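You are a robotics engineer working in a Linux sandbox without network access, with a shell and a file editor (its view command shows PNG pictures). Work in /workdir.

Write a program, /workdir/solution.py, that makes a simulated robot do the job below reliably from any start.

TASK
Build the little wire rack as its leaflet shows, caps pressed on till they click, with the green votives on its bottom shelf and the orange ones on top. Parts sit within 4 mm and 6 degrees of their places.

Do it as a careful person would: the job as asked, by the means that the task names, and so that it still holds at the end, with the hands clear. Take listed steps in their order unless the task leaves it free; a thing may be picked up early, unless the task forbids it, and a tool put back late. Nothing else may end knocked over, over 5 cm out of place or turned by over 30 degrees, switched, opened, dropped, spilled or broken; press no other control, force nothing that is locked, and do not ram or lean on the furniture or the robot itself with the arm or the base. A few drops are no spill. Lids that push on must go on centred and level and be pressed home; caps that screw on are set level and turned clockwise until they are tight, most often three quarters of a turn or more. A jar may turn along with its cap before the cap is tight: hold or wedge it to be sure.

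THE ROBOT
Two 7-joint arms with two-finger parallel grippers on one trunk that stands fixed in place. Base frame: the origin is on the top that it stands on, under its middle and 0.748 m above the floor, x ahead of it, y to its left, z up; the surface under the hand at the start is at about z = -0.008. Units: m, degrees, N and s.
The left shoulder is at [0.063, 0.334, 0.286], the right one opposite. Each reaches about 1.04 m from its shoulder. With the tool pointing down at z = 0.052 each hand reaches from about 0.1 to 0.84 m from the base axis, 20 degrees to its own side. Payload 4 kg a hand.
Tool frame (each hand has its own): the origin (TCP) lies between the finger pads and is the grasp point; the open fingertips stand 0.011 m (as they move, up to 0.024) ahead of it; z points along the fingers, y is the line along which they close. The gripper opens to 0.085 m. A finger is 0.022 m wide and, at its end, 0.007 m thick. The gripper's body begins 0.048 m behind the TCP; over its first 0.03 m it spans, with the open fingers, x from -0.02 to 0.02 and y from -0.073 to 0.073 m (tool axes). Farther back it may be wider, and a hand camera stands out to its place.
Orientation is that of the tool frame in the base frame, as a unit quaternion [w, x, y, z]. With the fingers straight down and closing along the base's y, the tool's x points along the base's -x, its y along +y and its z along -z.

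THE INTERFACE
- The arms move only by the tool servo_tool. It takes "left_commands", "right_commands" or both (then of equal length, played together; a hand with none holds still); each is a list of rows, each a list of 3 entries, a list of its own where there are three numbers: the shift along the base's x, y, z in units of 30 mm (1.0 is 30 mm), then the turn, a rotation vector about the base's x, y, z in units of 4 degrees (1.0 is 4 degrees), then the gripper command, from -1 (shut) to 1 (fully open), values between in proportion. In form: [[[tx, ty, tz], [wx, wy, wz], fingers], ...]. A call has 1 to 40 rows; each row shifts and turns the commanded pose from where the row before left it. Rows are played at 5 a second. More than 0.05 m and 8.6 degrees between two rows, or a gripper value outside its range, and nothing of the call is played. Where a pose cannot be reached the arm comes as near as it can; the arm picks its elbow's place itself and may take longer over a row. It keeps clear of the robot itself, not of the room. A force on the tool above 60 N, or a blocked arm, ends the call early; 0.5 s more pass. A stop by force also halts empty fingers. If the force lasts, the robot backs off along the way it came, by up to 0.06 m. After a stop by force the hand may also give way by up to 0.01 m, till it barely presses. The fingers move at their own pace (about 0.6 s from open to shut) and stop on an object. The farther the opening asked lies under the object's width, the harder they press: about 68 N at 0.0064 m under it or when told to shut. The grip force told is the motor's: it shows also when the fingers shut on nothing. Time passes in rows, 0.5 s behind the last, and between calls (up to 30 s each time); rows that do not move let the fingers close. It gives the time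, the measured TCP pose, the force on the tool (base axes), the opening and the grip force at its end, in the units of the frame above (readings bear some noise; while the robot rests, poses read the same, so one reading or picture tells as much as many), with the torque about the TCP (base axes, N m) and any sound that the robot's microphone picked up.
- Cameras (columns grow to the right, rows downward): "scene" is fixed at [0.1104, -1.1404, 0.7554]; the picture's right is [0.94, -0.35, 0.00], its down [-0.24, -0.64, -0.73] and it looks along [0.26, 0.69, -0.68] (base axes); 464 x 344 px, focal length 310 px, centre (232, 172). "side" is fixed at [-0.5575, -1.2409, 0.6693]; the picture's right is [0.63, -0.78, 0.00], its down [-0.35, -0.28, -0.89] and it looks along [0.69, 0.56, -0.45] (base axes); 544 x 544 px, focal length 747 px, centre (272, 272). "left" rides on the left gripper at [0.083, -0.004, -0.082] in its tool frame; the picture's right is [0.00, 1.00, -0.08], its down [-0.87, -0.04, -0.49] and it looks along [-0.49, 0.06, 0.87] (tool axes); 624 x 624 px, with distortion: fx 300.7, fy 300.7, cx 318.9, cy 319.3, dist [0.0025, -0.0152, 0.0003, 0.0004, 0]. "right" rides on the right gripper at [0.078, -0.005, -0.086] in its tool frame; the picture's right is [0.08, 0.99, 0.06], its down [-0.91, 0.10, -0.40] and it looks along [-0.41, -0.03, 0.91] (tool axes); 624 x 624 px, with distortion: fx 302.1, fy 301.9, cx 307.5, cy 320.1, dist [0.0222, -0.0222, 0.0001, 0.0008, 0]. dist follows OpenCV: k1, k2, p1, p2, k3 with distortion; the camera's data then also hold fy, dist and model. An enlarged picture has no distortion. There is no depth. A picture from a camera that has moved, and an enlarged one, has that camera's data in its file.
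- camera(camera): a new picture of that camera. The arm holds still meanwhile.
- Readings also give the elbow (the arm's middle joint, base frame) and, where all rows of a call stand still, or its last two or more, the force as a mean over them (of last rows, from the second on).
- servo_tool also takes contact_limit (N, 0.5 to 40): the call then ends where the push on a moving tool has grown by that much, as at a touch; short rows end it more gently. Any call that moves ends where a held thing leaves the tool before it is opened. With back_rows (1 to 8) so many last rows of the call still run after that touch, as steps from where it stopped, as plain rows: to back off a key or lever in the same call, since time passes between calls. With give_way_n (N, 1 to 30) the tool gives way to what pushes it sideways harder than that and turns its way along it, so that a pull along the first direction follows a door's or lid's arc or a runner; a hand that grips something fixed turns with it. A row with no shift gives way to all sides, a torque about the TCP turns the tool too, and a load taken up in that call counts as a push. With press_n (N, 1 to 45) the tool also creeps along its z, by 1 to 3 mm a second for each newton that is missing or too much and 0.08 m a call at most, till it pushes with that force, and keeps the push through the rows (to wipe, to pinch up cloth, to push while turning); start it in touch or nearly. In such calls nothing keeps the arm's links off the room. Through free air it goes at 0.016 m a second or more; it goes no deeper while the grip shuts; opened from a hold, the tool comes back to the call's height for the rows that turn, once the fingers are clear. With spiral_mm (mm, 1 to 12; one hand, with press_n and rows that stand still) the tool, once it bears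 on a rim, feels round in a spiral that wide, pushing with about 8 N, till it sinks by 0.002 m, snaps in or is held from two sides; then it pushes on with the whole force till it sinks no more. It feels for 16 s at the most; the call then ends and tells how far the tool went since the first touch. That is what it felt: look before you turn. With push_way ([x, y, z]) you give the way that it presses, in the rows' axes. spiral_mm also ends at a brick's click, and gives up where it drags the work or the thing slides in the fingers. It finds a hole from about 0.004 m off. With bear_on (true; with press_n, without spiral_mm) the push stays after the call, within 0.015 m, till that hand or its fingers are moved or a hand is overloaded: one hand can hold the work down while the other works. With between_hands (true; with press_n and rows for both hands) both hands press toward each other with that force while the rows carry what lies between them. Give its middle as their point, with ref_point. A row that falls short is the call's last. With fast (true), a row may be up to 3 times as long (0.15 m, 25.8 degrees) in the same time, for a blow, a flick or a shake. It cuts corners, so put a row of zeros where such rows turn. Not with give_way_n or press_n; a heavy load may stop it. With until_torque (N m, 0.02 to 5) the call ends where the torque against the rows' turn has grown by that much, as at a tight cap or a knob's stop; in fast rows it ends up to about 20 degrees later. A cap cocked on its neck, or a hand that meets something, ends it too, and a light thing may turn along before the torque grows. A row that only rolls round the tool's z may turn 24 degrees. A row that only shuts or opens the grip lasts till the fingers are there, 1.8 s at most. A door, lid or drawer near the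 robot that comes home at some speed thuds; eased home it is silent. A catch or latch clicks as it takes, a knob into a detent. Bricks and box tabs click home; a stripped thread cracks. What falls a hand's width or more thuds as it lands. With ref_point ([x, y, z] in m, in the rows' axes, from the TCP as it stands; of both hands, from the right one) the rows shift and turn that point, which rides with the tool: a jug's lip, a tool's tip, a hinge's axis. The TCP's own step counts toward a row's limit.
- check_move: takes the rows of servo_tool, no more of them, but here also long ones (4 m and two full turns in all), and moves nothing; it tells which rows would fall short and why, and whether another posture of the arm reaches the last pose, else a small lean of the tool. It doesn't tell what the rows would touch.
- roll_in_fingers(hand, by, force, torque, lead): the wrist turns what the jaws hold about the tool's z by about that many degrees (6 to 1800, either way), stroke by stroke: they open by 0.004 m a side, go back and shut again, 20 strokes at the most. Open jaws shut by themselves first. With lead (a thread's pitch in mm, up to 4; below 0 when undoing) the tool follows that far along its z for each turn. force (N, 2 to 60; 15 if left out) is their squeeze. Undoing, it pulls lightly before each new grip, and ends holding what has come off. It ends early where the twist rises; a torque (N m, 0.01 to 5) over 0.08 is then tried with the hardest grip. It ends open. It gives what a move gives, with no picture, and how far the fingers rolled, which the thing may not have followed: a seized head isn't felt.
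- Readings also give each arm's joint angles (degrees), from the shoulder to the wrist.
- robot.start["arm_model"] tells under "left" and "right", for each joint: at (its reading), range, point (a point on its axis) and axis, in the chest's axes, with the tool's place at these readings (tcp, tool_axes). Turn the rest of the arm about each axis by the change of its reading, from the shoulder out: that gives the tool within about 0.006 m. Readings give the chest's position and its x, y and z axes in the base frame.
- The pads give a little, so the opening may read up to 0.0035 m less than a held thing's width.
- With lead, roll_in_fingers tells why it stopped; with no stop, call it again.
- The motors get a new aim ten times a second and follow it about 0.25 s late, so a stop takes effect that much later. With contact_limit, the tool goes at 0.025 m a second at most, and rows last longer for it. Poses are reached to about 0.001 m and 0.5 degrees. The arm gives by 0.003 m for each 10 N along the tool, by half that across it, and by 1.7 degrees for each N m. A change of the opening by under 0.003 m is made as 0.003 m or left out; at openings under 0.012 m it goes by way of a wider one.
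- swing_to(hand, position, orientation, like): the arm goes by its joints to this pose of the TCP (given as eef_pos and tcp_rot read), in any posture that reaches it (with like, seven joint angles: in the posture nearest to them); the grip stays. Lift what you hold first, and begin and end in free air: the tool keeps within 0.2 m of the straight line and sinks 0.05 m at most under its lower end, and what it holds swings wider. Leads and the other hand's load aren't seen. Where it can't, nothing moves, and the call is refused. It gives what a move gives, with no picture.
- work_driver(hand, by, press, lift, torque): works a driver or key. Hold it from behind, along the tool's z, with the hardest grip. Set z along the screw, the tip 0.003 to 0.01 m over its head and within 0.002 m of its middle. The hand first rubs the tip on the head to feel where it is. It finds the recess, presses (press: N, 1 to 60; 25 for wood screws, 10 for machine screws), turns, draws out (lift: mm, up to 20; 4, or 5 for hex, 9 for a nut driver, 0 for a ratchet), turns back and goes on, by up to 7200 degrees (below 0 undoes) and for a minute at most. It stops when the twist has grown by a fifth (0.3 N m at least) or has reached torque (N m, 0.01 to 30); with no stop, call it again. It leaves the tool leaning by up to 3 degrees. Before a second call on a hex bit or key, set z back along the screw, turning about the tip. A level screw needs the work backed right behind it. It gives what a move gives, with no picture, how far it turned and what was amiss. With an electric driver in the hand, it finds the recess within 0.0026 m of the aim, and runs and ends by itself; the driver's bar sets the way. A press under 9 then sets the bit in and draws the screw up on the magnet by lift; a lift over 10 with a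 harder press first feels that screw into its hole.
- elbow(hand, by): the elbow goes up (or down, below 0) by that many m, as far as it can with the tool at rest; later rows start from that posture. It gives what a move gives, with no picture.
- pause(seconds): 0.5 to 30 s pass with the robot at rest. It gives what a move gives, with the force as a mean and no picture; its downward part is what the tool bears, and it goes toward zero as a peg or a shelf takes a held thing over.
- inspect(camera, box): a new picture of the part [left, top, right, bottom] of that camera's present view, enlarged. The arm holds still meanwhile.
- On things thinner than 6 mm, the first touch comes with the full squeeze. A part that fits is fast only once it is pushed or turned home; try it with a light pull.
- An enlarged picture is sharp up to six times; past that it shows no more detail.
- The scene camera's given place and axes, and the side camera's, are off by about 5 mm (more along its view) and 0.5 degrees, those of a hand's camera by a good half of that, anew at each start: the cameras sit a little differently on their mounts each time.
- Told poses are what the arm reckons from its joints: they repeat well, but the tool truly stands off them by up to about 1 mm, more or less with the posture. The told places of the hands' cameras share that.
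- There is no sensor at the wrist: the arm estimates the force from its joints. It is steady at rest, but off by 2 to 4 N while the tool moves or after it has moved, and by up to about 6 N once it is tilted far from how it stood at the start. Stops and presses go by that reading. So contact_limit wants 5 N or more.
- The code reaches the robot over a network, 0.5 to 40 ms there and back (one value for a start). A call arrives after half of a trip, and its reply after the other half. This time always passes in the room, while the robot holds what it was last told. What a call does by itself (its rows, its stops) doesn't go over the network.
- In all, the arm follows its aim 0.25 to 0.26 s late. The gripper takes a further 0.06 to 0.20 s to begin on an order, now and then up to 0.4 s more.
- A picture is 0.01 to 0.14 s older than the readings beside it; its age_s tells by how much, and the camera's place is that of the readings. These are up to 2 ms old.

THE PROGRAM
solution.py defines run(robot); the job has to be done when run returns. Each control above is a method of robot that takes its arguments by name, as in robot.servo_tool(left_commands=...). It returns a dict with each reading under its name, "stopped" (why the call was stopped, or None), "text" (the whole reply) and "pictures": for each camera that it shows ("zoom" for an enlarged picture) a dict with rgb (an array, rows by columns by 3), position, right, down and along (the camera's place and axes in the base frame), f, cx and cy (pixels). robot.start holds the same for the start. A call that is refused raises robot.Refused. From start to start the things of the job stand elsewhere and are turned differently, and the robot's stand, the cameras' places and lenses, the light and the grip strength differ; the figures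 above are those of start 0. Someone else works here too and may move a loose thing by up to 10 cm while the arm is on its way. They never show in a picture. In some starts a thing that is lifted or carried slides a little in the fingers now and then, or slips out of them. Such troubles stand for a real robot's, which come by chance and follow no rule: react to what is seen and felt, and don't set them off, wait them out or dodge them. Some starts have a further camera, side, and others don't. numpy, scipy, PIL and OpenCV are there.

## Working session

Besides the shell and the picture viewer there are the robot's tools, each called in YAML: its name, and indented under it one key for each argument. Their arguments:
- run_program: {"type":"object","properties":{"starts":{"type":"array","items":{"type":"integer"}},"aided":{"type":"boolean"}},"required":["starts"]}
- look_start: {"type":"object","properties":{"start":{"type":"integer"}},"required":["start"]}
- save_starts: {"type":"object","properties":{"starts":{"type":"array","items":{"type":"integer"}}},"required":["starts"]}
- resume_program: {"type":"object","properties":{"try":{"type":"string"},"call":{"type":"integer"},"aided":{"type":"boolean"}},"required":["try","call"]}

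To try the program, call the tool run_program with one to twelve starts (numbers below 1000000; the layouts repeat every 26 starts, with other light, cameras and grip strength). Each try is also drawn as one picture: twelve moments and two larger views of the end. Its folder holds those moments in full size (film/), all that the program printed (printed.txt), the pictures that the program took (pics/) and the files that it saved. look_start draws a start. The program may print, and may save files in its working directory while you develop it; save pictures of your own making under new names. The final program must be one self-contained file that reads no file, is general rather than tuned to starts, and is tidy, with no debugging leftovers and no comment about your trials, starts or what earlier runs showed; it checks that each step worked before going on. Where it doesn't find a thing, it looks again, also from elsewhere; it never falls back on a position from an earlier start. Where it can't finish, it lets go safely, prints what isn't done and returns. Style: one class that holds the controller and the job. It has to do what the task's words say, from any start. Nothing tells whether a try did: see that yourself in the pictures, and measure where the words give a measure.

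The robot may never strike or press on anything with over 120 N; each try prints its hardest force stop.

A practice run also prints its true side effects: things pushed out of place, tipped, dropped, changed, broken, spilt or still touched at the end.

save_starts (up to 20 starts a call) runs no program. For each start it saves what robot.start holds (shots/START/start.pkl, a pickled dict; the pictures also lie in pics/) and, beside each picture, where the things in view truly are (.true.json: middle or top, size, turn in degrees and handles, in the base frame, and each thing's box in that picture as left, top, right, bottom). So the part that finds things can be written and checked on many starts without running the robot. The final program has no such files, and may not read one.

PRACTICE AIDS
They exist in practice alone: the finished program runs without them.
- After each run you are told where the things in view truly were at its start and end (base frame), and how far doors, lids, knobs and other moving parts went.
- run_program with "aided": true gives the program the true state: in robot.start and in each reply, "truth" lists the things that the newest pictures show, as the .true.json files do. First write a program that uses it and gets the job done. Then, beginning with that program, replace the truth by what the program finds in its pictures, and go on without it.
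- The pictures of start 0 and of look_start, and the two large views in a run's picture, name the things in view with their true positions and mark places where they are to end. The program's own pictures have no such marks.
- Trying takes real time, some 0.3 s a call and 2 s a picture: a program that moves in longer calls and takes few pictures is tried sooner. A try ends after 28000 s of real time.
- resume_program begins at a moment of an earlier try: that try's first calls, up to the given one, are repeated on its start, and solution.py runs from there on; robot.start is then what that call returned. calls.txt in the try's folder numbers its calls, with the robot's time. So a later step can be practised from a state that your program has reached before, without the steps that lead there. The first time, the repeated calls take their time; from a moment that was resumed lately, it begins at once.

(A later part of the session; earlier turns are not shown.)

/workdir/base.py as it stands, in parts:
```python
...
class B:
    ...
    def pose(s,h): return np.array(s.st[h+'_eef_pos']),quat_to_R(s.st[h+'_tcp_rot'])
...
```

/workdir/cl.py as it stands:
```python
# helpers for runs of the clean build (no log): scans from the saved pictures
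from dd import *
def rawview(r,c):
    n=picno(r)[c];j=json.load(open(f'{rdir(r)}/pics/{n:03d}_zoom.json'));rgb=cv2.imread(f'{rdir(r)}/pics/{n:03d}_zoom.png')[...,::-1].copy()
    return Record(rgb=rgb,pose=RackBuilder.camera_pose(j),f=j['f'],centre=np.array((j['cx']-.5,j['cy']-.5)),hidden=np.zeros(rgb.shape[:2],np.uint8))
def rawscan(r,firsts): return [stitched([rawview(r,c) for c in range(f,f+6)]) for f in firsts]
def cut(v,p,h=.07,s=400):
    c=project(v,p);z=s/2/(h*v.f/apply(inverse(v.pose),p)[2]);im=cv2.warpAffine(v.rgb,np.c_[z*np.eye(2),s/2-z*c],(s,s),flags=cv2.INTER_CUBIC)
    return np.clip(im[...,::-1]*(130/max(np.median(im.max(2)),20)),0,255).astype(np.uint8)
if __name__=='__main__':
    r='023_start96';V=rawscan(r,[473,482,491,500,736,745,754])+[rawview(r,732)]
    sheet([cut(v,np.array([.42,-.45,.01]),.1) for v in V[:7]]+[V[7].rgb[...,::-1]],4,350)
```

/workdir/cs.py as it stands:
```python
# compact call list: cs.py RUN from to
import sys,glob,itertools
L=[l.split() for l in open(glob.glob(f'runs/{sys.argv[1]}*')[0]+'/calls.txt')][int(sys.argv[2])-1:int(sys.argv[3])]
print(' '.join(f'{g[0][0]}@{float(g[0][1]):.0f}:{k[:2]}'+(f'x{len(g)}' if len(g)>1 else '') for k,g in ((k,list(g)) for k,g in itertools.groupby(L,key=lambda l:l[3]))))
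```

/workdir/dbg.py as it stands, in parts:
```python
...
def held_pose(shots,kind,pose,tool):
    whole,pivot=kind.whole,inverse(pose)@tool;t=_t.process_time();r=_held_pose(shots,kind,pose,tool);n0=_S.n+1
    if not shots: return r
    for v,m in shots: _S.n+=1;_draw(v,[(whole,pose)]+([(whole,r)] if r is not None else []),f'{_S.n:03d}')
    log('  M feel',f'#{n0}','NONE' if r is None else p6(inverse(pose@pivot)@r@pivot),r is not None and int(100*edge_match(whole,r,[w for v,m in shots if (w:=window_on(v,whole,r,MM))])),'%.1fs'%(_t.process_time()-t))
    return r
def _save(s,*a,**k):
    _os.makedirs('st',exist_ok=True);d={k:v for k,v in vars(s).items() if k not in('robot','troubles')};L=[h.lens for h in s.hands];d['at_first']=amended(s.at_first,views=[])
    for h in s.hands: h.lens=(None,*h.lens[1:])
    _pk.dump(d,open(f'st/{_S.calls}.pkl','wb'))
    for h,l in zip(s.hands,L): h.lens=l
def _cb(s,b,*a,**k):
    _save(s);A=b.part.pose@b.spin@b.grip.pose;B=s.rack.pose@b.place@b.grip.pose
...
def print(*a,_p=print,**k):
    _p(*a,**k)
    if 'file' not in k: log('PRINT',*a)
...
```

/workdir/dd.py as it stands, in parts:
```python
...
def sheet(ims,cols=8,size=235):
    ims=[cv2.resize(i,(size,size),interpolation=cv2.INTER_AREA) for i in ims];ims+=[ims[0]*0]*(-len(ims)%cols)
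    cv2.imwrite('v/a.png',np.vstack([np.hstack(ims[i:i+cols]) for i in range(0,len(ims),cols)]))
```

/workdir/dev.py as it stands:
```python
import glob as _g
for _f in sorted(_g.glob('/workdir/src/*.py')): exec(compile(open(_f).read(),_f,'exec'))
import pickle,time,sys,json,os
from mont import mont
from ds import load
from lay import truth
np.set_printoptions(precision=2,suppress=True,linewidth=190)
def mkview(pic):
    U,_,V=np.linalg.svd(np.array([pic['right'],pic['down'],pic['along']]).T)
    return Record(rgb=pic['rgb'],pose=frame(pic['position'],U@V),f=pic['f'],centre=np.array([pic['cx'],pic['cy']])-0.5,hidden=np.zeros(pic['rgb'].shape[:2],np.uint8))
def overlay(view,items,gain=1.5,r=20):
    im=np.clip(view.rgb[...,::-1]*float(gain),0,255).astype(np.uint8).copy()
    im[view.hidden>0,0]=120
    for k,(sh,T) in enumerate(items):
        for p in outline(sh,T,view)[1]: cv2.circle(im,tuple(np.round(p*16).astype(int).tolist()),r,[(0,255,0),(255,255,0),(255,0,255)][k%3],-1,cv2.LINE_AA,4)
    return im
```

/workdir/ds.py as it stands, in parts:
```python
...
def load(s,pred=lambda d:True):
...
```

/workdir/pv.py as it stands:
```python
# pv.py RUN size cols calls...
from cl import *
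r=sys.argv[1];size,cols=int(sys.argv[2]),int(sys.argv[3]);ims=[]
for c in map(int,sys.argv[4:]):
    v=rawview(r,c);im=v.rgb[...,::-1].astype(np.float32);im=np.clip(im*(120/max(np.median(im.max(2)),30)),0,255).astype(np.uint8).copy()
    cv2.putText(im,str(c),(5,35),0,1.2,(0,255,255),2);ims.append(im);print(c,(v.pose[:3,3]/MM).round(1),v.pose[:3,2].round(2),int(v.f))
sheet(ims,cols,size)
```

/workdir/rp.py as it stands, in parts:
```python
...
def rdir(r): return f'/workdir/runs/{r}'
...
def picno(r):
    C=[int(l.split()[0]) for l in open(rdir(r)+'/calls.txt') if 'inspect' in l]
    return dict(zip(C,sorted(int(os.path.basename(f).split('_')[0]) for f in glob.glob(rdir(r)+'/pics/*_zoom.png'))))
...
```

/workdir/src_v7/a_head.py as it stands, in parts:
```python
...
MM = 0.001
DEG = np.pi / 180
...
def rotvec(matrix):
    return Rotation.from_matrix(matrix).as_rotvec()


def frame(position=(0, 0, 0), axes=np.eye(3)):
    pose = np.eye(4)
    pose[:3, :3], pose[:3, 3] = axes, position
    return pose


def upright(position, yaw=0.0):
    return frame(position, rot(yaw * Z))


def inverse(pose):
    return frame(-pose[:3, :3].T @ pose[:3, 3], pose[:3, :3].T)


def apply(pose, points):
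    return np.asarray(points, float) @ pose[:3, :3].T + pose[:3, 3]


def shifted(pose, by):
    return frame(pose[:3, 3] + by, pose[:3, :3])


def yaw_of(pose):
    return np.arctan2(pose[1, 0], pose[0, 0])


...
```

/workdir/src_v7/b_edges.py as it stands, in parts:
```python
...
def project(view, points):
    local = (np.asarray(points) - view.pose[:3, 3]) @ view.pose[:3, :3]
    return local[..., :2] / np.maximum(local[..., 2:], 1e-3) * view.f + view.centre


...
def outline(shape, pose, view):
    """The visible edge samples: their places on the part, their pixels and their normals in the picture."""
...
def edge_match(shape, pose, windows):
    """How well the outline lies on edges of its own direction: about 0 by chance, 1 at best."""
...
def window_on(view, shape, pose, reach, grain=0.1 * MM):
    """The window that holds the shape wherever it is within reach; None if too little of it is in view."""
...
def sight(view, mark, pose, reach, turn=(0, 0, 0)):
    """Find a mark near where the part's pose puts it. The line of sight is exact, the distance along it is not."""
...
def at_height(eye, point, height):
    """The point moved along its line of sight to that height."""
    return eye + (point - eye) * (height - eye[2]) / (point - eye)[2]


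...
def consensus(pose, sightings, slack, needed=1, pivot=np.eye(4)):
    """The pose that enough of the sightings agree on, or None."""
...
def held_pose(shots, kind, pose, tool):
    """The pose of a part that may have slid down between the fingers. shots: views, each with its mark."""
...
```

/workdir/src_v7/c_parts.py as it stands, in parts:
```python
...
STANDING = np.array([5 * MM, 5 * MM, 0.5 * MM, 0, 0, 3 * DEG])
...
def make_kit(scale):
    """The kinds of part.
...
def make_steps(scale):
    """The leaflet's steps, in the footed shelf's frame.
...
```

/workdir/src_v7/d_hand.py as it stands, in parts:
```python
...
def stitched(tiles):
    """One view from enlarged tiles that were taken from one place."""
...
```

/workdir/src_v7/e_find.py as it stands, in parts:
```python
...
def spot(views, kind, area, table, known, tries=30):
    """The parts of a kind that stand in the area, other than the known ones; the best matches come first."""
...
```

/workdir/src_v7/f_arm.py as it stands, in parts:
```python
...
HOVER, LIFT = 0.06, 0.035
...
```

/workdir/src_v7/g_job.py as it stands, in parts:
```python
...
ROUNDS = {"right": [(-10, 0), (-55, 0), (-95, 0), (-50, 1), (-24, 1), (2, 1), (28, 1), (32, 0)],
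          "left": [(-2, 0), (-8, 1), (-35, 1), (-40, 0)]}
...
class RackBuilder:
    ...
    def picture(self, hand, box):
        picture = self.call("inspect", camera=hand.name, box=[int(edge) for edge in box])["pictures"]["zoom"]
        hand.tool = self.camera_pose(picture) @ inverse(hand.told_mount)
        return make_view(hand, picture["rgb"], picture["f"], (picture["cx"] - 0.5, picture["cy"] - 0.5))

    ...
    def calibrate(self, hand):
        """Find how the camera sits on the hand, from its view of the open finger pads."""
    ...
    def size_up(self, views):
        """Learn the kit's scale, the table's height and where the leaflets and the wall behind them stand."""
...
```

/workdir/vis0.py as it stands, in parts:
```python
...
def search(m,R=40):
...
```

```bash
cd /workdir && cat rp.py | head -9; cat > rr.py <<'E'
# perception replay for clean runs
from cl import *
class Fake:
    class Refused(Exception): pass
    def __init__(s,r):
        s.r=r;s.start=pickle.load(open(f'shots/{r.split("start")[1]}/start.pkl','rb'));s.next=None;s.no=picno(r)
    def inspect(s,camera,box):
        n=s.no[s.next];s.next+=1;j=json.load(open(f'{rdir(s.r)}/pics/{n:03d}_zoom.json'));j['rgb']=cv2.imread(f'{rdir(s.r)}/pics/{n:03d}_zoom.png')[...,::-1].copy();return dict(pictures=dict(zoom=j))
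def groups(r):
    G=[]
    for c in picno(r):
        if G and G[-1][-1]==c-1: G[-1].append(c)
        else: G.append([c])
    return G
def view(B,h,c,w=.085):
    B.robot.next=c;h.width=w;return B.picture(h,[0]*4)
def replay(r):
    B=RackBuilder(Fake(r));f=f'cache_{r}.pkl'
    if os.path.exists(f):
        ms,B.scale,B.table,B.fixtures=pickle.load(open(f,'rb'));B.kit,B.steps=make_kit(B.scale),make_steps(B.scale)
        for h,m in zip(B.hands,ms): h.mount=m
        return B
    G=groups(r);V=[];k=-1
    for g in G[:sum(map(len,ROUNDS.values()))]:
        if len(g)==8: k+=1;h=B.hands[k];view(B,h,g[0]);B.robot.next=g[0];B.calibrate(h)
        V.append(stitched([view(B,h,c) for c in g[-6:]]))
    B.size_up(V);pickle.dump(([h.mount for h in B.hands],B.scale,B.table,B.fixtures),open(f,'wb'));return B
def p6(T): return np.r_[T[:3,3]/MM,rotvec(T[:3,:3])/DEG].round(2)
def draw(v,items):
    im=v.rgb[...,::-1].astype(np.float32);im=np.clip(im*(120/max(np.median(im.max(2)),40)),0,255).astype(np.uint8).copy()
    for (sh,T),col in zip(items,[(0,255,0),(0,0,255),(255,255,0)]):
        for p in outline(sh,T,v)[1]: cv2.circle(im,tuple(np.round(p*16).astype(int).tolist()),16,col,-1,cv2.LINE_AA,4)
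    return im
np.set_printoptions(suppress=True,linewidth=200)
E
cat > a1.py <<'E'
from rr import *
B=replay('036_start134');h=B.hands[0];print(h.name,B.scale,B.table)
st=B.steps[6];R=upright((.334,-.411,B.table),-93*DEG)
V=[view(B,h,c) for c in range(596,600)];S=[]
for v in V:
    m=min(st.marks,key=lambda m:np.linalg.norm(project(v,apply(R,m.offset))-312));S.append(sight(v,m,R,.01))
R=consensus(R,S,STANDING,3);print(p6(R),[round(s.match,2) for s in S]);ims=[]
k=B.kit['rail']
for c in 627,655,659:
    v=view(B,h,c,.016);P=min((R@p for p in st.places),key=lambda P:np.linalg.norm(project(v,P[:3,3])-312))
    s=sight(v,k.marks[0],P,.008,k.slack[3:]);r=consensus(P,[s],k.slack,1);print(c,round(s.match,2),p6(inverse(P)@s.pose),None if r is None else p6(inverse(P)@r),edge_match(k.marks[0].shape,P,[window_on(v,k.marks[0].shape,P,MM)]))
    ims.append(draw(v,[(k.marks[0].shape,s.pose),(k.marks[0].shape,P)]))
sheet(ims,3,520)
E
python a1.py
```

```text
# replay helpers: views and feel cases of a run
from dev import *
import glob,re,types
sys.modules.setdefault('solution',sys.modules['dev'])
def rdir(r): return f'/workdir/runs/{r}'
def state(r,call=10**9):
    n=max([k for k in (int(os.path.basename(f)[:-4]) for f in glob.glob(rdir(r)+'/st/*.pkl')) if k<=call]);S=Record(**pickle.load(open(f'{rdir(r)}/st/{n}.pkl','rb')));S.kit=make_kit(S.scale);return S
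import functools
@functools.cache
right 0.97649435959677 0.00028270245722865556
[ 332.26 -410.06    1.58   -0.     -0.    -92.96] [0.64, 0.91, 0.94, 0.82]
627 0.61 [-0.04 -1.86  0.88  0.    0.    0.01] [-0.08 -2.    0.02  0.    0.    0.01] 0.10132839255136987
655 0.67 [ 0.79  7.   -5.89  0.    0.    0.09] [ 1.06  7.74 -0.11  0.    0.    0.09] 0.38079321874331123
659 0.68 [ 0.79  7.19 -5.85  0.    0.    0.09] [ 1.06  7.91 -0.11  0.    0.    0.09] 0.3680106769908558
```

View /workdir/v/a.png

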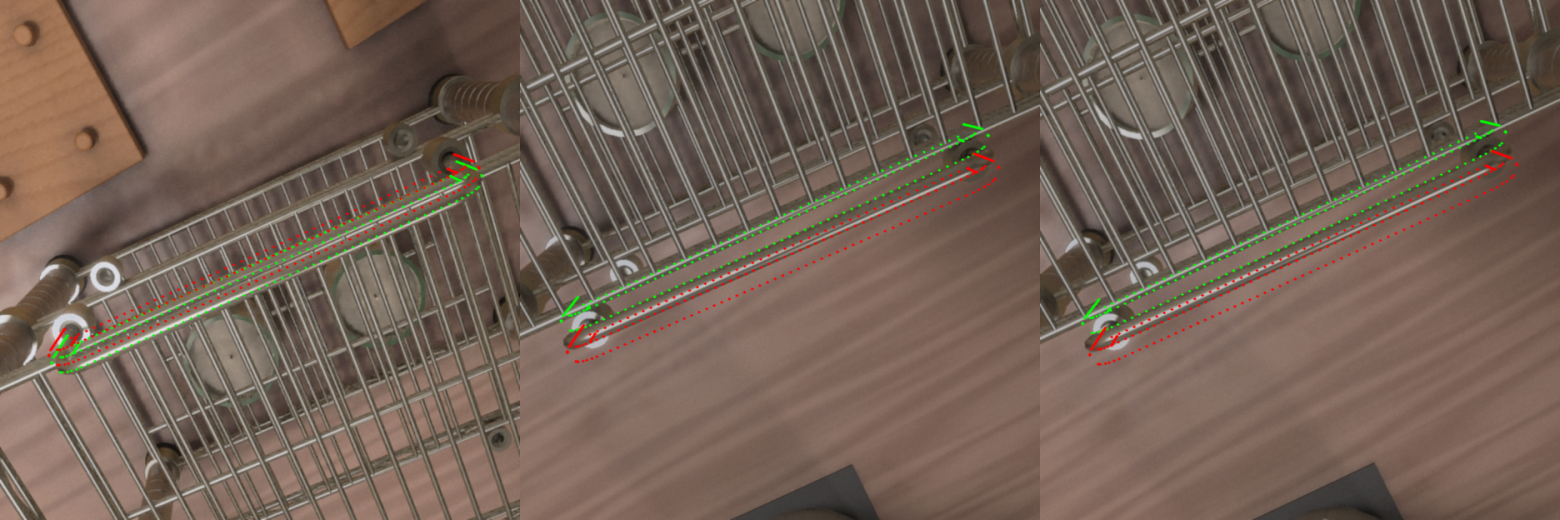

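```bash
cd /workdir && cat > a2.py <<'E'
from rr import *
B=replay('036_start126');h=B.hands[0];print(h.name,B.scale,B.table,p6(h.mount@inverse(h.told_mount)))
def meas(calls,marks,R,slack,w=.06,reach=.01,need=3):
    S=[]
    for c in calls:
        v=view(B,h,c,w);m=min(marks,key=lambda m:np.linalg.norm(project(v,apply(R,m.offset+m.shape.at.mean(0)))-312));S.append(sight(v,m,R,reach))
    r=consensus(R,S,slack,need);print(calls[0],None if r is None else p6(r),[(round(s.match,2),*(apply(inverse(r),at_height(s.eye,s.point,apply(r,s.offset)[2]))/MM-s.offset/MM)[:2].round(1).tolist(),(s.offset[:2]/MM).round().tolist()) for s in S]);return r
st=B.steps[2];R=upright((.292,-.305,B.table),-93*DEG)
R=meas(range(220,224),st.marks,R,STANDING)
R=meas(range(265,269),st.marks,R,STANDING)
k=B.kit['shelf'];P=meas(range(273,277),k.marks,upright((.039,-.544,B.table),97*DEG),STANDING*(1,1,4,1,1,1))
P2=meas(range(280,284),k.held,P,STANDING,need=1);T=h.tool@frame(HOVER*Z);hold=inverse(T)@P;print('hold',p6(hold));ims=[]
for c in 292,313,332:
    V=[view(B,h,c+i,.022) for i in range(3)];pose=h.tool@hold
    shots=[(v,min(k.held,key=lambda m:np.linalg.norm(project(v,apply(pose,m.offset))-312))) for v in V[:2]]
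    r=held_pose(shots,k,pose,h.tool);print('feel',p6(pose),p6(r),'yaw',yaw_of(pose)/DEG,yaw_of(r)/DEG,[round(edge_match(k.whole,q,[window_on(v,k.whole,q,MM) for v in V[:2]]),2) for q in(pose,r)]);hold=inverse(h.tool)@r
    ims+=[draw(v,[(k.whole,pose),(k.whole,r)]) for v in V[:2]]
    R=meas([c+2],st.marks,R,STANDING*(1,1,0,0,0,0),.022,.006,1)
sheet(ims[:2]+ims[4:],2,624)
E
python a2.py
```

```text
right 0.988081382990675 -0.008750894257588931 [-0.46 -0.1  -5.28 -0.26 -0.24 -0.18]
220 [ 293.21 -304.85   -7.22   -0.     -0.    -93.12] [(0.81, 0.1, -0.1, [104.0, 55.0]), (0.89, -0.4, 0.0, [-104.0, 55.0]), (0.87, 0.2, 0.1, [-104.0, -55.0]), (0.75, 0.1, -0.1, [104.0, -55.0])]
265 [ 293.34 -305.12   -6.97   -0.     -0.    -93.11] [(0.8, 0.0, -0.1, [104.0, 55.0]), (0.92, -0.3, 0.0, [-104.0, 55.0]), (0.93, 0.2, 0.1, [-104.0, -55.0]), (0.73, 0.1, -0.0, [104.0, -55.0])]
273 [  38.75 -544.92   -7.8     0.      0.     96.98] [(0.85, -0.1, -0.0, [-104.0, -55.0]), (0.88, 0.0, 0.1, [104.0, -55.0]), (0.74, -0.0, -0.1, [104.0, 55.0]), (0.74, 0.0, 0.0, [-104.0, 55.0])]
280 [  38.77 -544.38   -7.86    0.      0.     97.02] [(0.9, 0.0, -0.0, [-104.0, -55.0]), (0.79, 0.0, 0.0, [-104.0, 55.0]), (0.96, 0.0, -0.0, [-59.0, -62.0]), (0.85, -0.0, -0.0, [-59.0, 62.0])]
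hold [ -34.87 -110.81   23.98  -68.47  166.36    0.25]Traceback (most recent call last):
  File "/workdir/a2.py", line 16, in <module>
    r=held_pose(shots,k,pose,h.tool);print('feel',p6(pose),p6(r),'yaw',yaw_of(pose)/DEG,yaw_of(r)/DEG,[round(edge_match(k.whole,q,[window_on(v,k.whole,q,MM) for v in V[:2]]),2) for q in(pose,r)]);hold=inverse(h.tool)@r
                                                           ~~^^^
  File "/workdir/rr.py", line 28, in p6
    def p6(T): return np.r_[T[:3,3]/MM,rotvec(T[:3,:3])/DEG].round(2)
                            ~^^^^^^
TypeError: 'NoneType' object is not subscriptable
```

View /workdir/v/a.png

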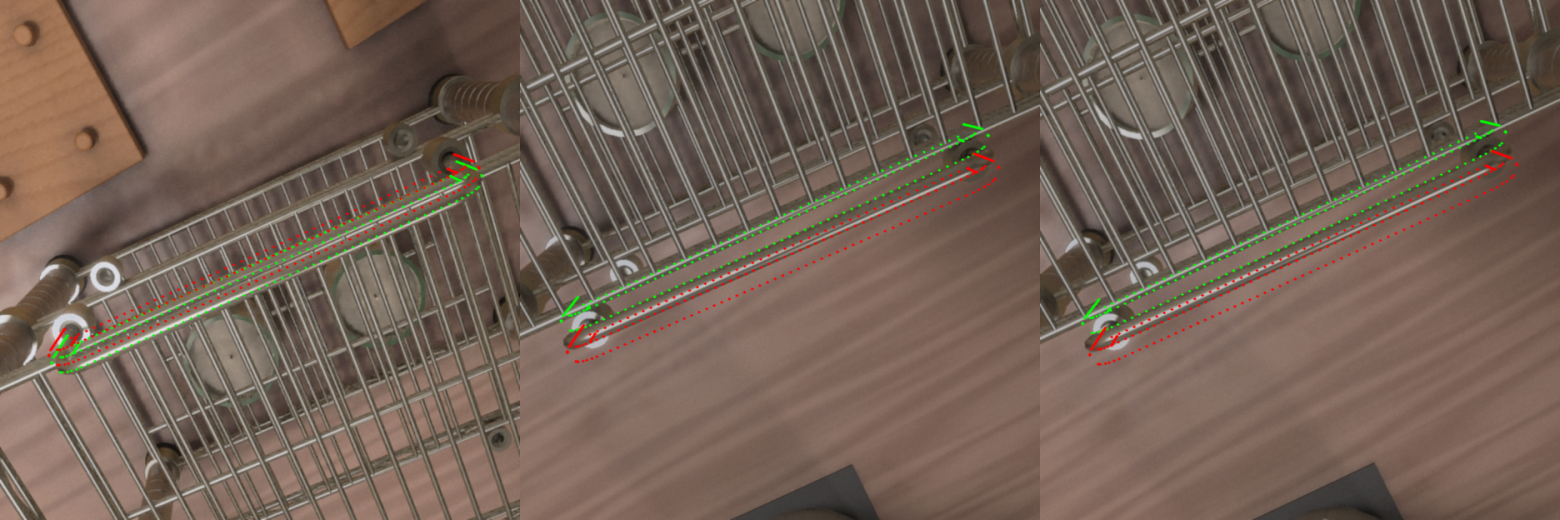

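```bash
cd /workdir
python - <<'E'
s=open('/workdir/a2.py').read()
s=s[:s.index("    r=held_pose")]+'''    for v,m in shots:
        tries=[sight(v,m,shifted(pose,-slid*MM*Z),12*MM) for slid in range(-6,10,3)]
        print(c,m.offset.round(3),[(round(t.match,2),*p6(inverse(pose@frame(m.offset))@t.pose)[:3].round(1).tolist()) for t in tries if t],'dist',np.linalg.norm(tries[0].point-tries[0].eye).round(3))
        t=max(tries,key=lambda t:t.match);ims.append(draw(v,[(k.whole,pose),(m.shape,t.pose)]))
    r=held_pose(shots,k,pose,h.tool);print('feel',None if r is None else p6(inverse(pose)@r))
    if r is not None: hold=inverse(h.tool)@r
    R=meas([c+2],st.marks,R,STANDING*(1,1,0,0,0,0),.022,.006,1)
sheet(ims[:2]+ims[4:],2,624)
'''
open('/workdir/a2.py','w').write(s)
E
python a2.py | tail -13
```

```text
hold [ -34.87 -110.81   23.98  -68.47  166.36    0.25]
292 [-0.1  -0.06  0.01] [(0.24, 2.3, 0.4, 1.5), (0.24, 0.7, 1.7, 2.9), (0.27, 2.8, 0.0, -0.2), (0.29, 3.6, -0.6, -1.4), (0.29, 8.2, -4.1, -7.7), (0.31, 8.7, -4.4, -8.4)] dist 0.12
292 [-0.1   0.06  0.01] [(0.15, 6.0, -1.6, 3.7), (0.18, 6.4, -1.6, 3.2), (0.17, 7.6, -1.4, 1.6), (0.23, -2.2, -1.6, -5.3), (0.2, 0.5, 0.9, -9.8), (0.29, -1.2, -0.6, -7.8)] dist 0.125
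feel None
294 [ 293.99 -305.14   -6.97   -0.     -0.    -93.11] [(0.89, 0.0, 0.0, [-104.0, -55.0])]
313 [-0.1  -0.06  0.01] [(0.4, 4.9, 1.1, 10.0), (0.39, 5.3, 0.8, 9.1), (0.38, 5.8, 0.5, 8.6), (0.29, 7.1, -0.4, 6.6), (0.12, 5.9, -2.6, -3.5), (0.1, 2.7, 10.2, -5.7)] dist 0.114
313 [-0.1   0.06  0.01] [(0.18, 5.4, -2.4, 5.0), (0.18, 6.0, -1.9, 4.0), (0.16, 7.5, -0.4, 1.7), (0.31, -0.6, 0.5, -7.8), (0.31, -0.1, 0.3, -9.0), (0.31, 0.3, 1.4, -9.5)] dist 0.123
feel [ 2.8   2.54  3.98 -5.53  0.6   1.64]
315 [ 287.17 -307.2    -6.97   -0.     -0.    -93.11] [(0.88, 0.0, -0.0, [-104.0, -55.0])]
332 [-0.1  -0.06  0.01] [(0.33, -5.4, 1.9, -1.1), (0.36, -4.7, 1.5, -2.2), (0.46, -1.6, -0.2, -7.6), (0.48, -1.1, -0.6, -8.7), (0.48, -1.1, -0.6, -8.8), (0.48, -1.1, -0.6, -8.8)] dist 0.111
332 [-0.1   0.06  0.01] [(0.43, -4.4, -2.8, -3.9), (0.43, -4.2, -2.5, -4.3), (0.44, -3.8, -2.0, -5.0), (0.44, -3.6, -1.8, -5.3), (0.43, -3.2, -1.3, -5.9), (0.45, -2.5, -0.5, -7.0)] dist 0.126
feel [-2.13  0.71 -9.91  0.66  1.18  0.53]
334 [ 288.07 -308.15   -6.97   -0.     -0.    -93.11] [(0.81, 0.0, 0.0, [-104.0, -55.0])]
```

View /workdir/v/a.png

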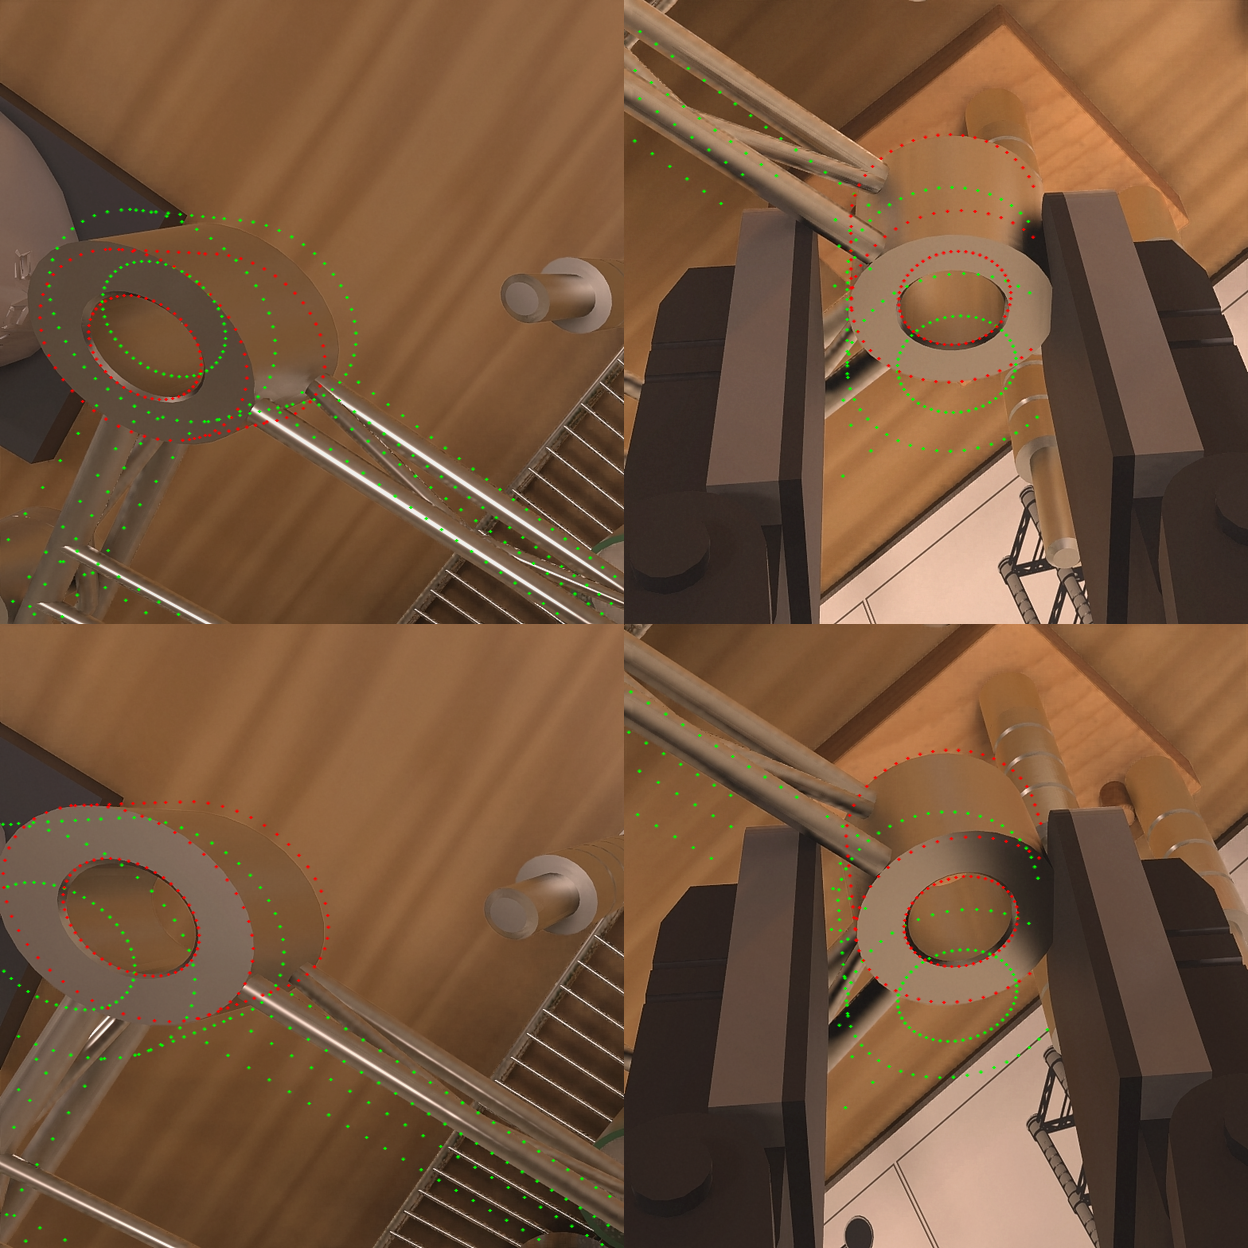

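```bash
cd /workdir && python pv.py 036_start129 390 4 338 339 340 341 && cat > a3.py <<'E'
import glob,re,numpy as np
rows=[]
for d in sorted(glob.glob('runs/02[0-8]*')+glob.glob('runs/03[23]*')):
    try: L=open(d+'/log.txt').read().split('\n')
    except OSError: continue
    on=False
    for l in L:
        if ' PLAN ' in l: on=' PLAN shelf' in l;cur=None;F=0
        if not on: continue
        if m:=re.search(r' w ([\d.]+) ([\d.]+) ',l): w,F=m[1],m[2]
        if 'M feel' in l: cur=[d[5:],l.split('|')[0],re.sub(r'\s+',' ',l.split('#')[1]),w,F];rows.append(cur)
        if cur and ('SEAT' in l or 'CARRY' in l or '!!' in l): cur.append(l.split('|')[0]+':'+' '.join(l.split()[1:3]))
V=[]
for r in rows:
    m=re.search(r'\[(.*)\] (\d+)',r[2]);v=np.array(m[1].split()+[m[2]],float) if m else None
    if v is not None: V.append(v)
    n=int(r[5].split(':')[0])-int(r[1]) if len(r)>5 else 99
    if v is None or abs(v[:3]).max()>1.5 or abs(v[3:6]).max()>1.2 or n>7 or v[6]<45: print(*r)
V=np.array(V);print(len(rows),np.percentile(abs(V),[5,50,95],axis=0).round(1))
E
python a3.py
```

```text
338 [ 395.6 -453.1  310.5] [-0.28 -0.41 -0.87] 799
339 [ 395.6 -453.1  310.5] [-0.28 -0.41 -0.87] 1267
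340 [ 395.6 -453.1  310.5] [-0.28 -0.41 -0.87] 1298
341 [ 395.6 -453.1  310.5] [-0.28 -0.41 -0.87] 1413
020_start52 363 51 [-0.3 -0.0 0.6 -0.5 -0.2 -1.1] 27 0.2s 23.2 95.7 368:SEAT True 377:CARRY True
020_start52 498 91 [-0.2 0.3 0.2 0.2 -0.1 0.1] 40 0.4s 23.2 95.4 503:SEAT True 512:CARRY True
020_start53 302 45 [-0.1 -0.2 -0.4 0.0 0.1 0.0] 42 0.4s 22.9 96.9 307:SEAT True 316:CARRY True
020_start53 458 84 [ 0.2 -0.4 0.1 -0.4 -0.0 -0.2] 18 0.2s 22.9 96.4 463:SEAT True 472:CARRY True
020_start54 308 42 NONE False 0.2s 23.6 49.0 318:SEAT True 327:CARRY True
020_start54 447 82 [-1.0 -0.1 2.0 -1.5 1.0 0.2] 26 0.2s 23.1 48.7 452:SEAT True 461:CARRY True
020_start55 413 64 [-0.9 0.4 -0.4 0.5 -0.4 0.4] 26 0.2s 23.5 78.8 418:SEAT True 427:CARRY True
020_start55 611 117 [-0.6 0.3 -0.3 0.5 -0.2 -0.2] 25 0.2s 23.5 79.3 616:SEAT True 625:CARRY True
020_start56 335 48 [-0.3 -0.5 -0.2 -0.3 -0.0 -0.2] 29 0.2s 22.5 80.4 340:SEAT True 349:CARRY True
020_start56 467 87 [-0.1 -0.2 -0.2 -0.4 -0.6 0.4] 28 0.2s 22.5 79.8 472:SEAT True 481:CARRY True
020_start57 366 50 [ 0.4 -0.3 -0.0 0.6 0.4 0.5] 30 0.4s 22.4 51.2 371:SEAT True 380:CARRY True
020_start57 583 104 [-0.6 0.1 2.4 1.3 1.1 -0.5] 53 0.4s 22.4 50.8 588:SEAT True 597:CARRY True
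020_start58 284 43 [ 0.2 0.2 0.3 0.1 0.1 -0.5] 20 0.2s 24.1 47.1 289:SEAT True 298:CARRY True
020_start58 414 81 [-0.2 -0.3 0.7 -0.3 0.1 -0.0] 21 0.2s 24.1 47.9 419:SEAT True 428:CARRY True
020_start59 293 45 [-0.6 0.4 -0.2 -0.1 0.2 0.1] 43 0.4s 23.2 29.0 298:SEAT True 307:CARRY True
020_start59 425 86 [-0.6 0.1 2.2 1.2 0.9 0.2] 30 0.2s 23.6 28.4 430:SEAT True 439:CARRY True
020_start62 345 46 [-0.7 -0.1 -0.1 -0.3 0.4 0.4] 20 0.2s 23.2 33.8 350:SEAT True 359:CARRY True
020_start62 542 97 [-0.6 0.2 0.0 -0.2 0.3 -0.3] 19 0.2s 23.2 33.8 547:SEAT True 556:CARRY True
020_start63 338 50 [-0.3 0.4 -0.2 0.5 -0.4 1.1] 24 0.2s 23.6 91.0 343:SEAT True 352:CARRY True
020_start63 470 89 [ 0.1 -0.3 -0.5 -0.1 0.3 0.4] 36 0.3s 23.2 90.5 475:SEAT True 484:CARRY True
021_start58 284 43 [-0.5 0.1 2.4 -0.4 0.6 0.1] 22 0.2s 24.1 48.1 294:SEAT True 303:CARRY True
021_start58 419 81 [ 0.1 -0.6 0.5 -0.2 0.0 0.6] 20 0.2s 24.1 47.7 424:SEAT True 433:CARRY True
021_start61 290 45 [ 0.9 -0.5 0.4 -0.1 0.2 -1.6] 46 0.3s 22.9 78.3 295:SEAT True 304:CARRY True
021_start61 421 84 [-0.4 0.3 0.2 0.3 -0.1 0.8] 27 0.3s 22.9 79.1 426:SEAT True 435:CARRY True
021_start64 356 49 [ 0.5 -0.5 0.3 -0.2 0.0 -0.0] 33 0.3s 22.7 28.5 361:SEAT True 370:CARRY True
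021_start64 487 87 [-0.2 -0.4 0.4 -0.1 -0.1 -1.2] 32 0.3s 22.7 29.0 492:SEAT True 501:CARRY True
021_start65 284 43 [ 0.1 0.4 0.1 0.8 -0.1 0.1] 25 0.2s 3.6 71.8 289:SEAT True 298:CARRY True
021_start65 473 86 [-0.3 0.2 0.3 0.2 -0.2 0.4] 17 0.2s 23.2 75.6 478:SEAT True 487:CARRY True
021_start66 293 43 [0.2 0.5 0.2 0.5 0.1 0.3] 20 0.2s 23.6 36.2 298:SEAT True 307:CARRY True
021_start66 423 81 [-0.5 -0.5 -0.2 -0.4 -0.1 0.1] 26 0.2s 23.6 35.9 428:SEAT True 437:CARRY True
021_start68 328 49 [-1.0 -0.5 -0.2 -0.5 -0.2 -0.2] 21 0.2s 23.1 55.8 333:SEAT True 342:CARRY True
021_start69 283 43 [-0.6 0.3 -0.7 1.0 -0.2 -0.1] 26 0.2s 3.6 85.5 288:SEAT True 297:CARRY True
021_start69 416 83 [-0.0 -0.3 2.8 -1.1 1.3 0.3] 46 0.4s 23.0 89.6 421:SEAT True 430:CARRY True
021_start70 309 44 [-0.8 0.3 -0.5 0.4 -0.2 1.2] 30 0.2s 22.1 52.1 314:SEAT True 323:CARRY True
021_start70 441 82 [-0.4 -0.5 -0.1 -0.7 -0.4 -0.2] 24 0.2s 22.1 53.0 446:SEAT True 455:CARRY True
021_start71 286 45 [-0.3 -0.1 -0.0 -0.4 -0.2 0.1] 27 0.2s 22.1 93.6 291:SEAT True 300:CARRY True
021_start72 297 43 [-0.1 -0.1 0.4 0.1 -0.2 0.1] 39 0.3s 22.1 49.2 302:SEAT True 311:CARRY True
022_start73 417 56 [ 1.0 0.1 3.0 -0.7 0.6 -0.0] 28 0.2s 23.1 32.9 422:SEAT True 431:CARRY True
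022_start73 549 96 [-1.0 0.2 4.5 -1.1 1.1 0.4] 30 0.3s 23.7 33.6 554:SEAT True 563:CARRY True
022_start74 619 104 [-0.4 -0.4 0.1 -0.0 0.1 1.3] 30 0.2s 22.8 20.4 624:SEAT True 633:CARRY True
022_start75 369 50 [-0.3 -0.4 -0.0 -0.3 -0.3 -0.4] 26 0.2s 22.8 44.6 374:SEAT True 383:CARRY True
022_start75 559 93 [ 0.2 0.5 0.0 0.5 -0.1 -0.6] 20 0.2s 22.8 44.8 564:SEAT True 573:CARRY True
022_start76 411 54 [ 0.0 0.2 0.2 -0.4 0.6 0.2] 17 0.2s 22.3 81.7 416:SEAT True 425:CARRY True
022_start76 543 93 [-0.2 0.3 0.6 -0.1 -0.3 0.1] 31 0.3s 22.3 81.6 548:SEAT True 557:CARRY True
022_start77 341 50 [-0.3 0.3 0.2 0.0 0.0 1.2] 44 0.3s 23.1 37.8 346:SEAT True 355:CARRY True
022_start77 584 96 [-0.1 -0.4 0.5 -0.0 0.1 0.6] 44 0.3s 23.1 38.2 589:SEAT True 598:CARRY True
022_start78 311 48 [ 0.2 -0.2 -0.1 -0.1 -0.1 -0.0] 31 0.3s 23.1 85.7 316:SEAT True 325:CARRY True
022_start78 496 91 [-0.9 0.0 -0.0 0.5 -0.2 0.2] 27 0.2s 23.1 85.7 501:SEAT True 510:CARRY True
022_start79 297 45 [-0.7 0.1 -0.3 0.9 0.9 -0.1] 40 0.3s 23.2 21.2 302:SEAT True 311:CARRY True
022_start79 435 84 [-0.8 -0.1 -0.2 0.6 0.9 -0.6] 26 0.2s 23.2 21.7 440:SEAT True 449:CARRY True
022_start80 376 50 [-0.3 -0.3 -0.9 -0.5 -0.4 1.2] 31 0.2s 22.9 45.8 381:SEAT True 390:CARRY True
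022_start80 507 89 [-0.6 0.3 -0.3 0.3 -0.2 0.9] 30 0.2s 22.9 45.7 512:SEAT True 521:CARRY True
022_start81 638 57 [0.1 0.4 0.6 0.1 0.0 0.2] 20 0.2s 23.5 72.4 643:SEAT True 652:CARRY True
022_start81 825 100 [1.3 0.4 0.2 0.3 0.2 0.2] 20 0.2s 23.5 72.4 830:SEAT True 839:CARRY True
022_start83 298 45 [ 0.0 -0.2 -0.4 -0.1 -0.0 -0.2] 43 0.3s 22.4 64.4 303:SEAT True 312:CARRY True
022_start83 503 97 [-0.8 -0.3 -0.5 -0.2 -0.1 -0.2] 25 0.2s 22.4 65.3 508:SEAT True 517:CARRY True
022_start84 347 48 [ 0.2 -0.3 0.6 -0.3 0.1 0.7] 23 0.2s 23.6 36.0 352:SEAT True 361:CARRY True
022_start84 487 86 [-0.1 -0.3 0.7 -0.3 0.0 -0.0] 22 0.2s 23.6 36.6 492:SEAT True 501:CARRY True
032_start111 290 43 [-0.1 0.3 -0.2 0.5 -0.3 0.4] 28 0.2s 23.2 58.7 295:SEAT True 304:CARRY True
032_start111 420 81 [-0.2 -0.4 0.1 -0.3 -0.0 -0.5] 17 0.2s 23.2 58.9 425:SEAT True 434:CARRY True
032_start112 425 86 [ 0.0 0.0 0.4 -0.1 -0.0 -1.3] 57 0.3s 22.0 33.3 430:SEAT True 439:CARRY True
032_start113 289 45 [-0.4 -0.2 0.0 0.1 -0.0 -0.2] 43 0.3s 22.6 86.2 294:SEAT True 303:CARRY True
032_start113 421 85 [-0.2 0.1 0.0 0.4 -0.0 0.3] 29 0.2s 22.6 86.0 426:SEAT True 435:CARRY True
032_start114 297 44 [-0.4 0.3 0.1 0.1 0.1 -0.0] 25 0.2s 23.3 24.1 302:SEAT True 311:CARRY True
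032_start114 436 84 [-0.4 -0.6 -0.4 -0.2 -0.1 -0.4] 23 0.2s 23.3 23.6 441:SEAT True 450:CARRY True
032_start115 416 45 [ 0.4 0.3 -0.6 0.1 0.0 0.2] 23 0.2s 23.7 26.7 421:SEAT True 430:CARRY True
032_start115 548 84 [-0.2 -0.3 -0.2 -0.0 0.1 0.7] 30 0.3s 23.7 26.4 553:SEAT True 562:CARRY True
032_start117 287 44 [-0.7 0.6 -0.4 1.7 -0.2 -0.2] 26 0.2s 3.9 59.4 292:SEAT True 301:CARRY True
032_start117 423 82 [-0.3 -0.3 -0.0 -0.5 0.1 0.3] 21 0.2s 23.5 62.3 428:SEAT True 437:CARRY True
032_start118 304 45 [-0.0 0.2 0.0 0.2 0.0 -0.3] 26 0.2s 23.2 60.8 309:SEAT True 318:CARRY True
032_start118 434 83 [-0.9 -0.3 -0.3 -0.6 -0.2 -0.1] 16 0.2s 23.2 60.7 439:SEAT True 448:CARRY True
032_start119 313 44 [-0.6 0.2 5.8 1.3 1.6 -0.3] 65 0.3s 22.3 75.9 318:SEAT True 327:CARRY True
032_start120 333 51 [-0.3 -0.1 0.3 -0.0 -0.1 0.3] 42 0.4s 22.8 60.6 338:SEAT True 347:CARRY True
032_start120 467 92 [-0.4 -0.1 3.2 -0.3 0.5 0.6] 27 0.2s 22.8 60.3 472:SEAT True 481:CARRY True
032_start121 288 46 [-0.5 0.0 -0.5 0.7 0.6 -0.1] 28 0.3s 3.6 91.4 293:SEAT True 302:CARRY True
032_start121 421 87 [-0.9 0.1 -0.4 0.6 -0.4 0.6] 23 0.2s 22.8 95.3 426:SEAT True 435:CARRY True
032_start122 435 85 [-0.3 -0.1 0.0 0.3 0.2 -1.8] 29 0.2s 22.0 80.8 440:SEAT True 449:CARRY True
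033_start100 293 43 [ 0.4 0.1 5.4 -0.1 1.1 0.5] 21 0.2s 22.9 93.0 298:SEAT True 307:CARRY True
033_start101 673 65 [-0.6 0.0 2.9 -0.9 0.9 0.1] 51 0.4s 22.7 33.9 680:SEAT False
033_start101 802 91 [-0.7 0.3 -0.1 0.7 -0.2 -0.1] 39 0.3s 3.5 30.0 817:SEAT False
033_start101 824 95 [ 0.1 -0.2 -0.0 -0.2 -0.2 0.0] 38 0.3s 3.5 29.7 834:SEAT True 842:!! locate 849:!! locate 1165:CARRY False
033_start102 360 48 [-0.4 0.3 0.4 0.3 -0.1 0.2] 27 0.2s 22.1 90.1 365:SEAT True 374:CARRY True
033_start102 493 88 [ 0.7 0.2 0.1 -0.0 0.1 -0.2] 32 0.3s 22.1 90.7 498:SEAT True 507:CARRY True
033_start103 630 57 [ 0.7 0.3 0.3 0.1 -0.1 0.1] 36 0.3s 23.0 37.4 635:SEAT True 644:CARRY True
033_start103 762 98 [ 0.1 -0.0 0.4 -0.0 -0.1 -0.3] 28 0.3s 23.0 37.5 767:SEAT True 776:CARRY True
033_start104 311 48 [-0.6 -0.3 0.1 0.0 0.2 -0.1] 40 0.4s 23.2 37.7 316:SEAT True 325:CARRY True
033_start104 630 104 [-1.5 -0.1 0.3 -0.9 1.1 1.6] 23 0.2s 23.6 38.1 635:SEAT True 644:CARRY True
033_start105 476 54 [-0.1 -0.3 0.5 -0.4 -0.2 -0.1] 28 0.2s 22.9 77.2 481:SEAT True 490:CARRY True
033_start105 623 94 [-0.6 -0.0 0.5 -0.0 0.1 -0.0] 42 0.3s 22.9 76.1 628:SEAT True 637:CARRY True
033_start106 775 49 [ 0.3 0.2 -0.4 0.5 -0.0 0.0] 26 0.2s 22.7 89.8 780:SEAT True 789:CARRY True
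033_start107 351 51 [-0.9 0.3 0.4 0.2 -0.1 0.5] 27 0.2s 23.7 89.8 356:SEAT True 365:CARRY True
033_start107 485 91 [ 0.1 0.4 0.1 -0.7 0.5 -0.0] 27 0.3s 23.7 89.6 490:SEAT True 499:CARRY True
033_start108 399 50 [-0.0 -0.0 0.2 -0.2 -0.1 0.9] 41 0.3s 22.4 51.7 412:SEAT False
033_start108 419 54 [ 0.3 0.0 4.9 -0.2 -0.4 0.4] 50 0.3s 22.4 51.5 424:SEAT True 433:CARRY True
033_start108 613 99 [ 0.2 -0.2 0.1 -0.5 -0.4 0.3] 27 0.2s 22.4 51.3 618:SEAT True 627:CARRY True
033_start109 498 89 [-0.1 -0.1 0.4 -0.2 0.1 -0.2] 20 0.2s 22.3 64.5 503:SEAT True 512:CARRY True
033_start98 563 85 [ 0.1 -0.2 -0.7 0.4 -0.1 0.4] 38 0.3s 22.0 29.9 568:SEAT True 577:CARRY True
033_start98 694 124 [-1.4 -0.0 -0.6 -0.1 0.3 0.8] 23 0.2s 22.4 30.1 701:SEAT True 710:CARRY True
033_start99 417 56 [ 0.3 0.3 0.4 -0.6 0.8 -0.2] 26 0.3s 23.1 92.1 422:SEAT True 431:CARRY True
033_start99 619 111 [-0.3 0.2 0.7 -0.2 0.3 0.2] 31 0.3s 23.1 91.9 624:SEAT True 633:CARRY True
121 [[ 0.   0.   0.   0.   0.   0.  20. ]
 [ 0.3  0.2  0.3  0.3  0.2  0.2 29.5]
 [ 1.   0.5  2.9  1.1  1.   1.2 56. ]]
```

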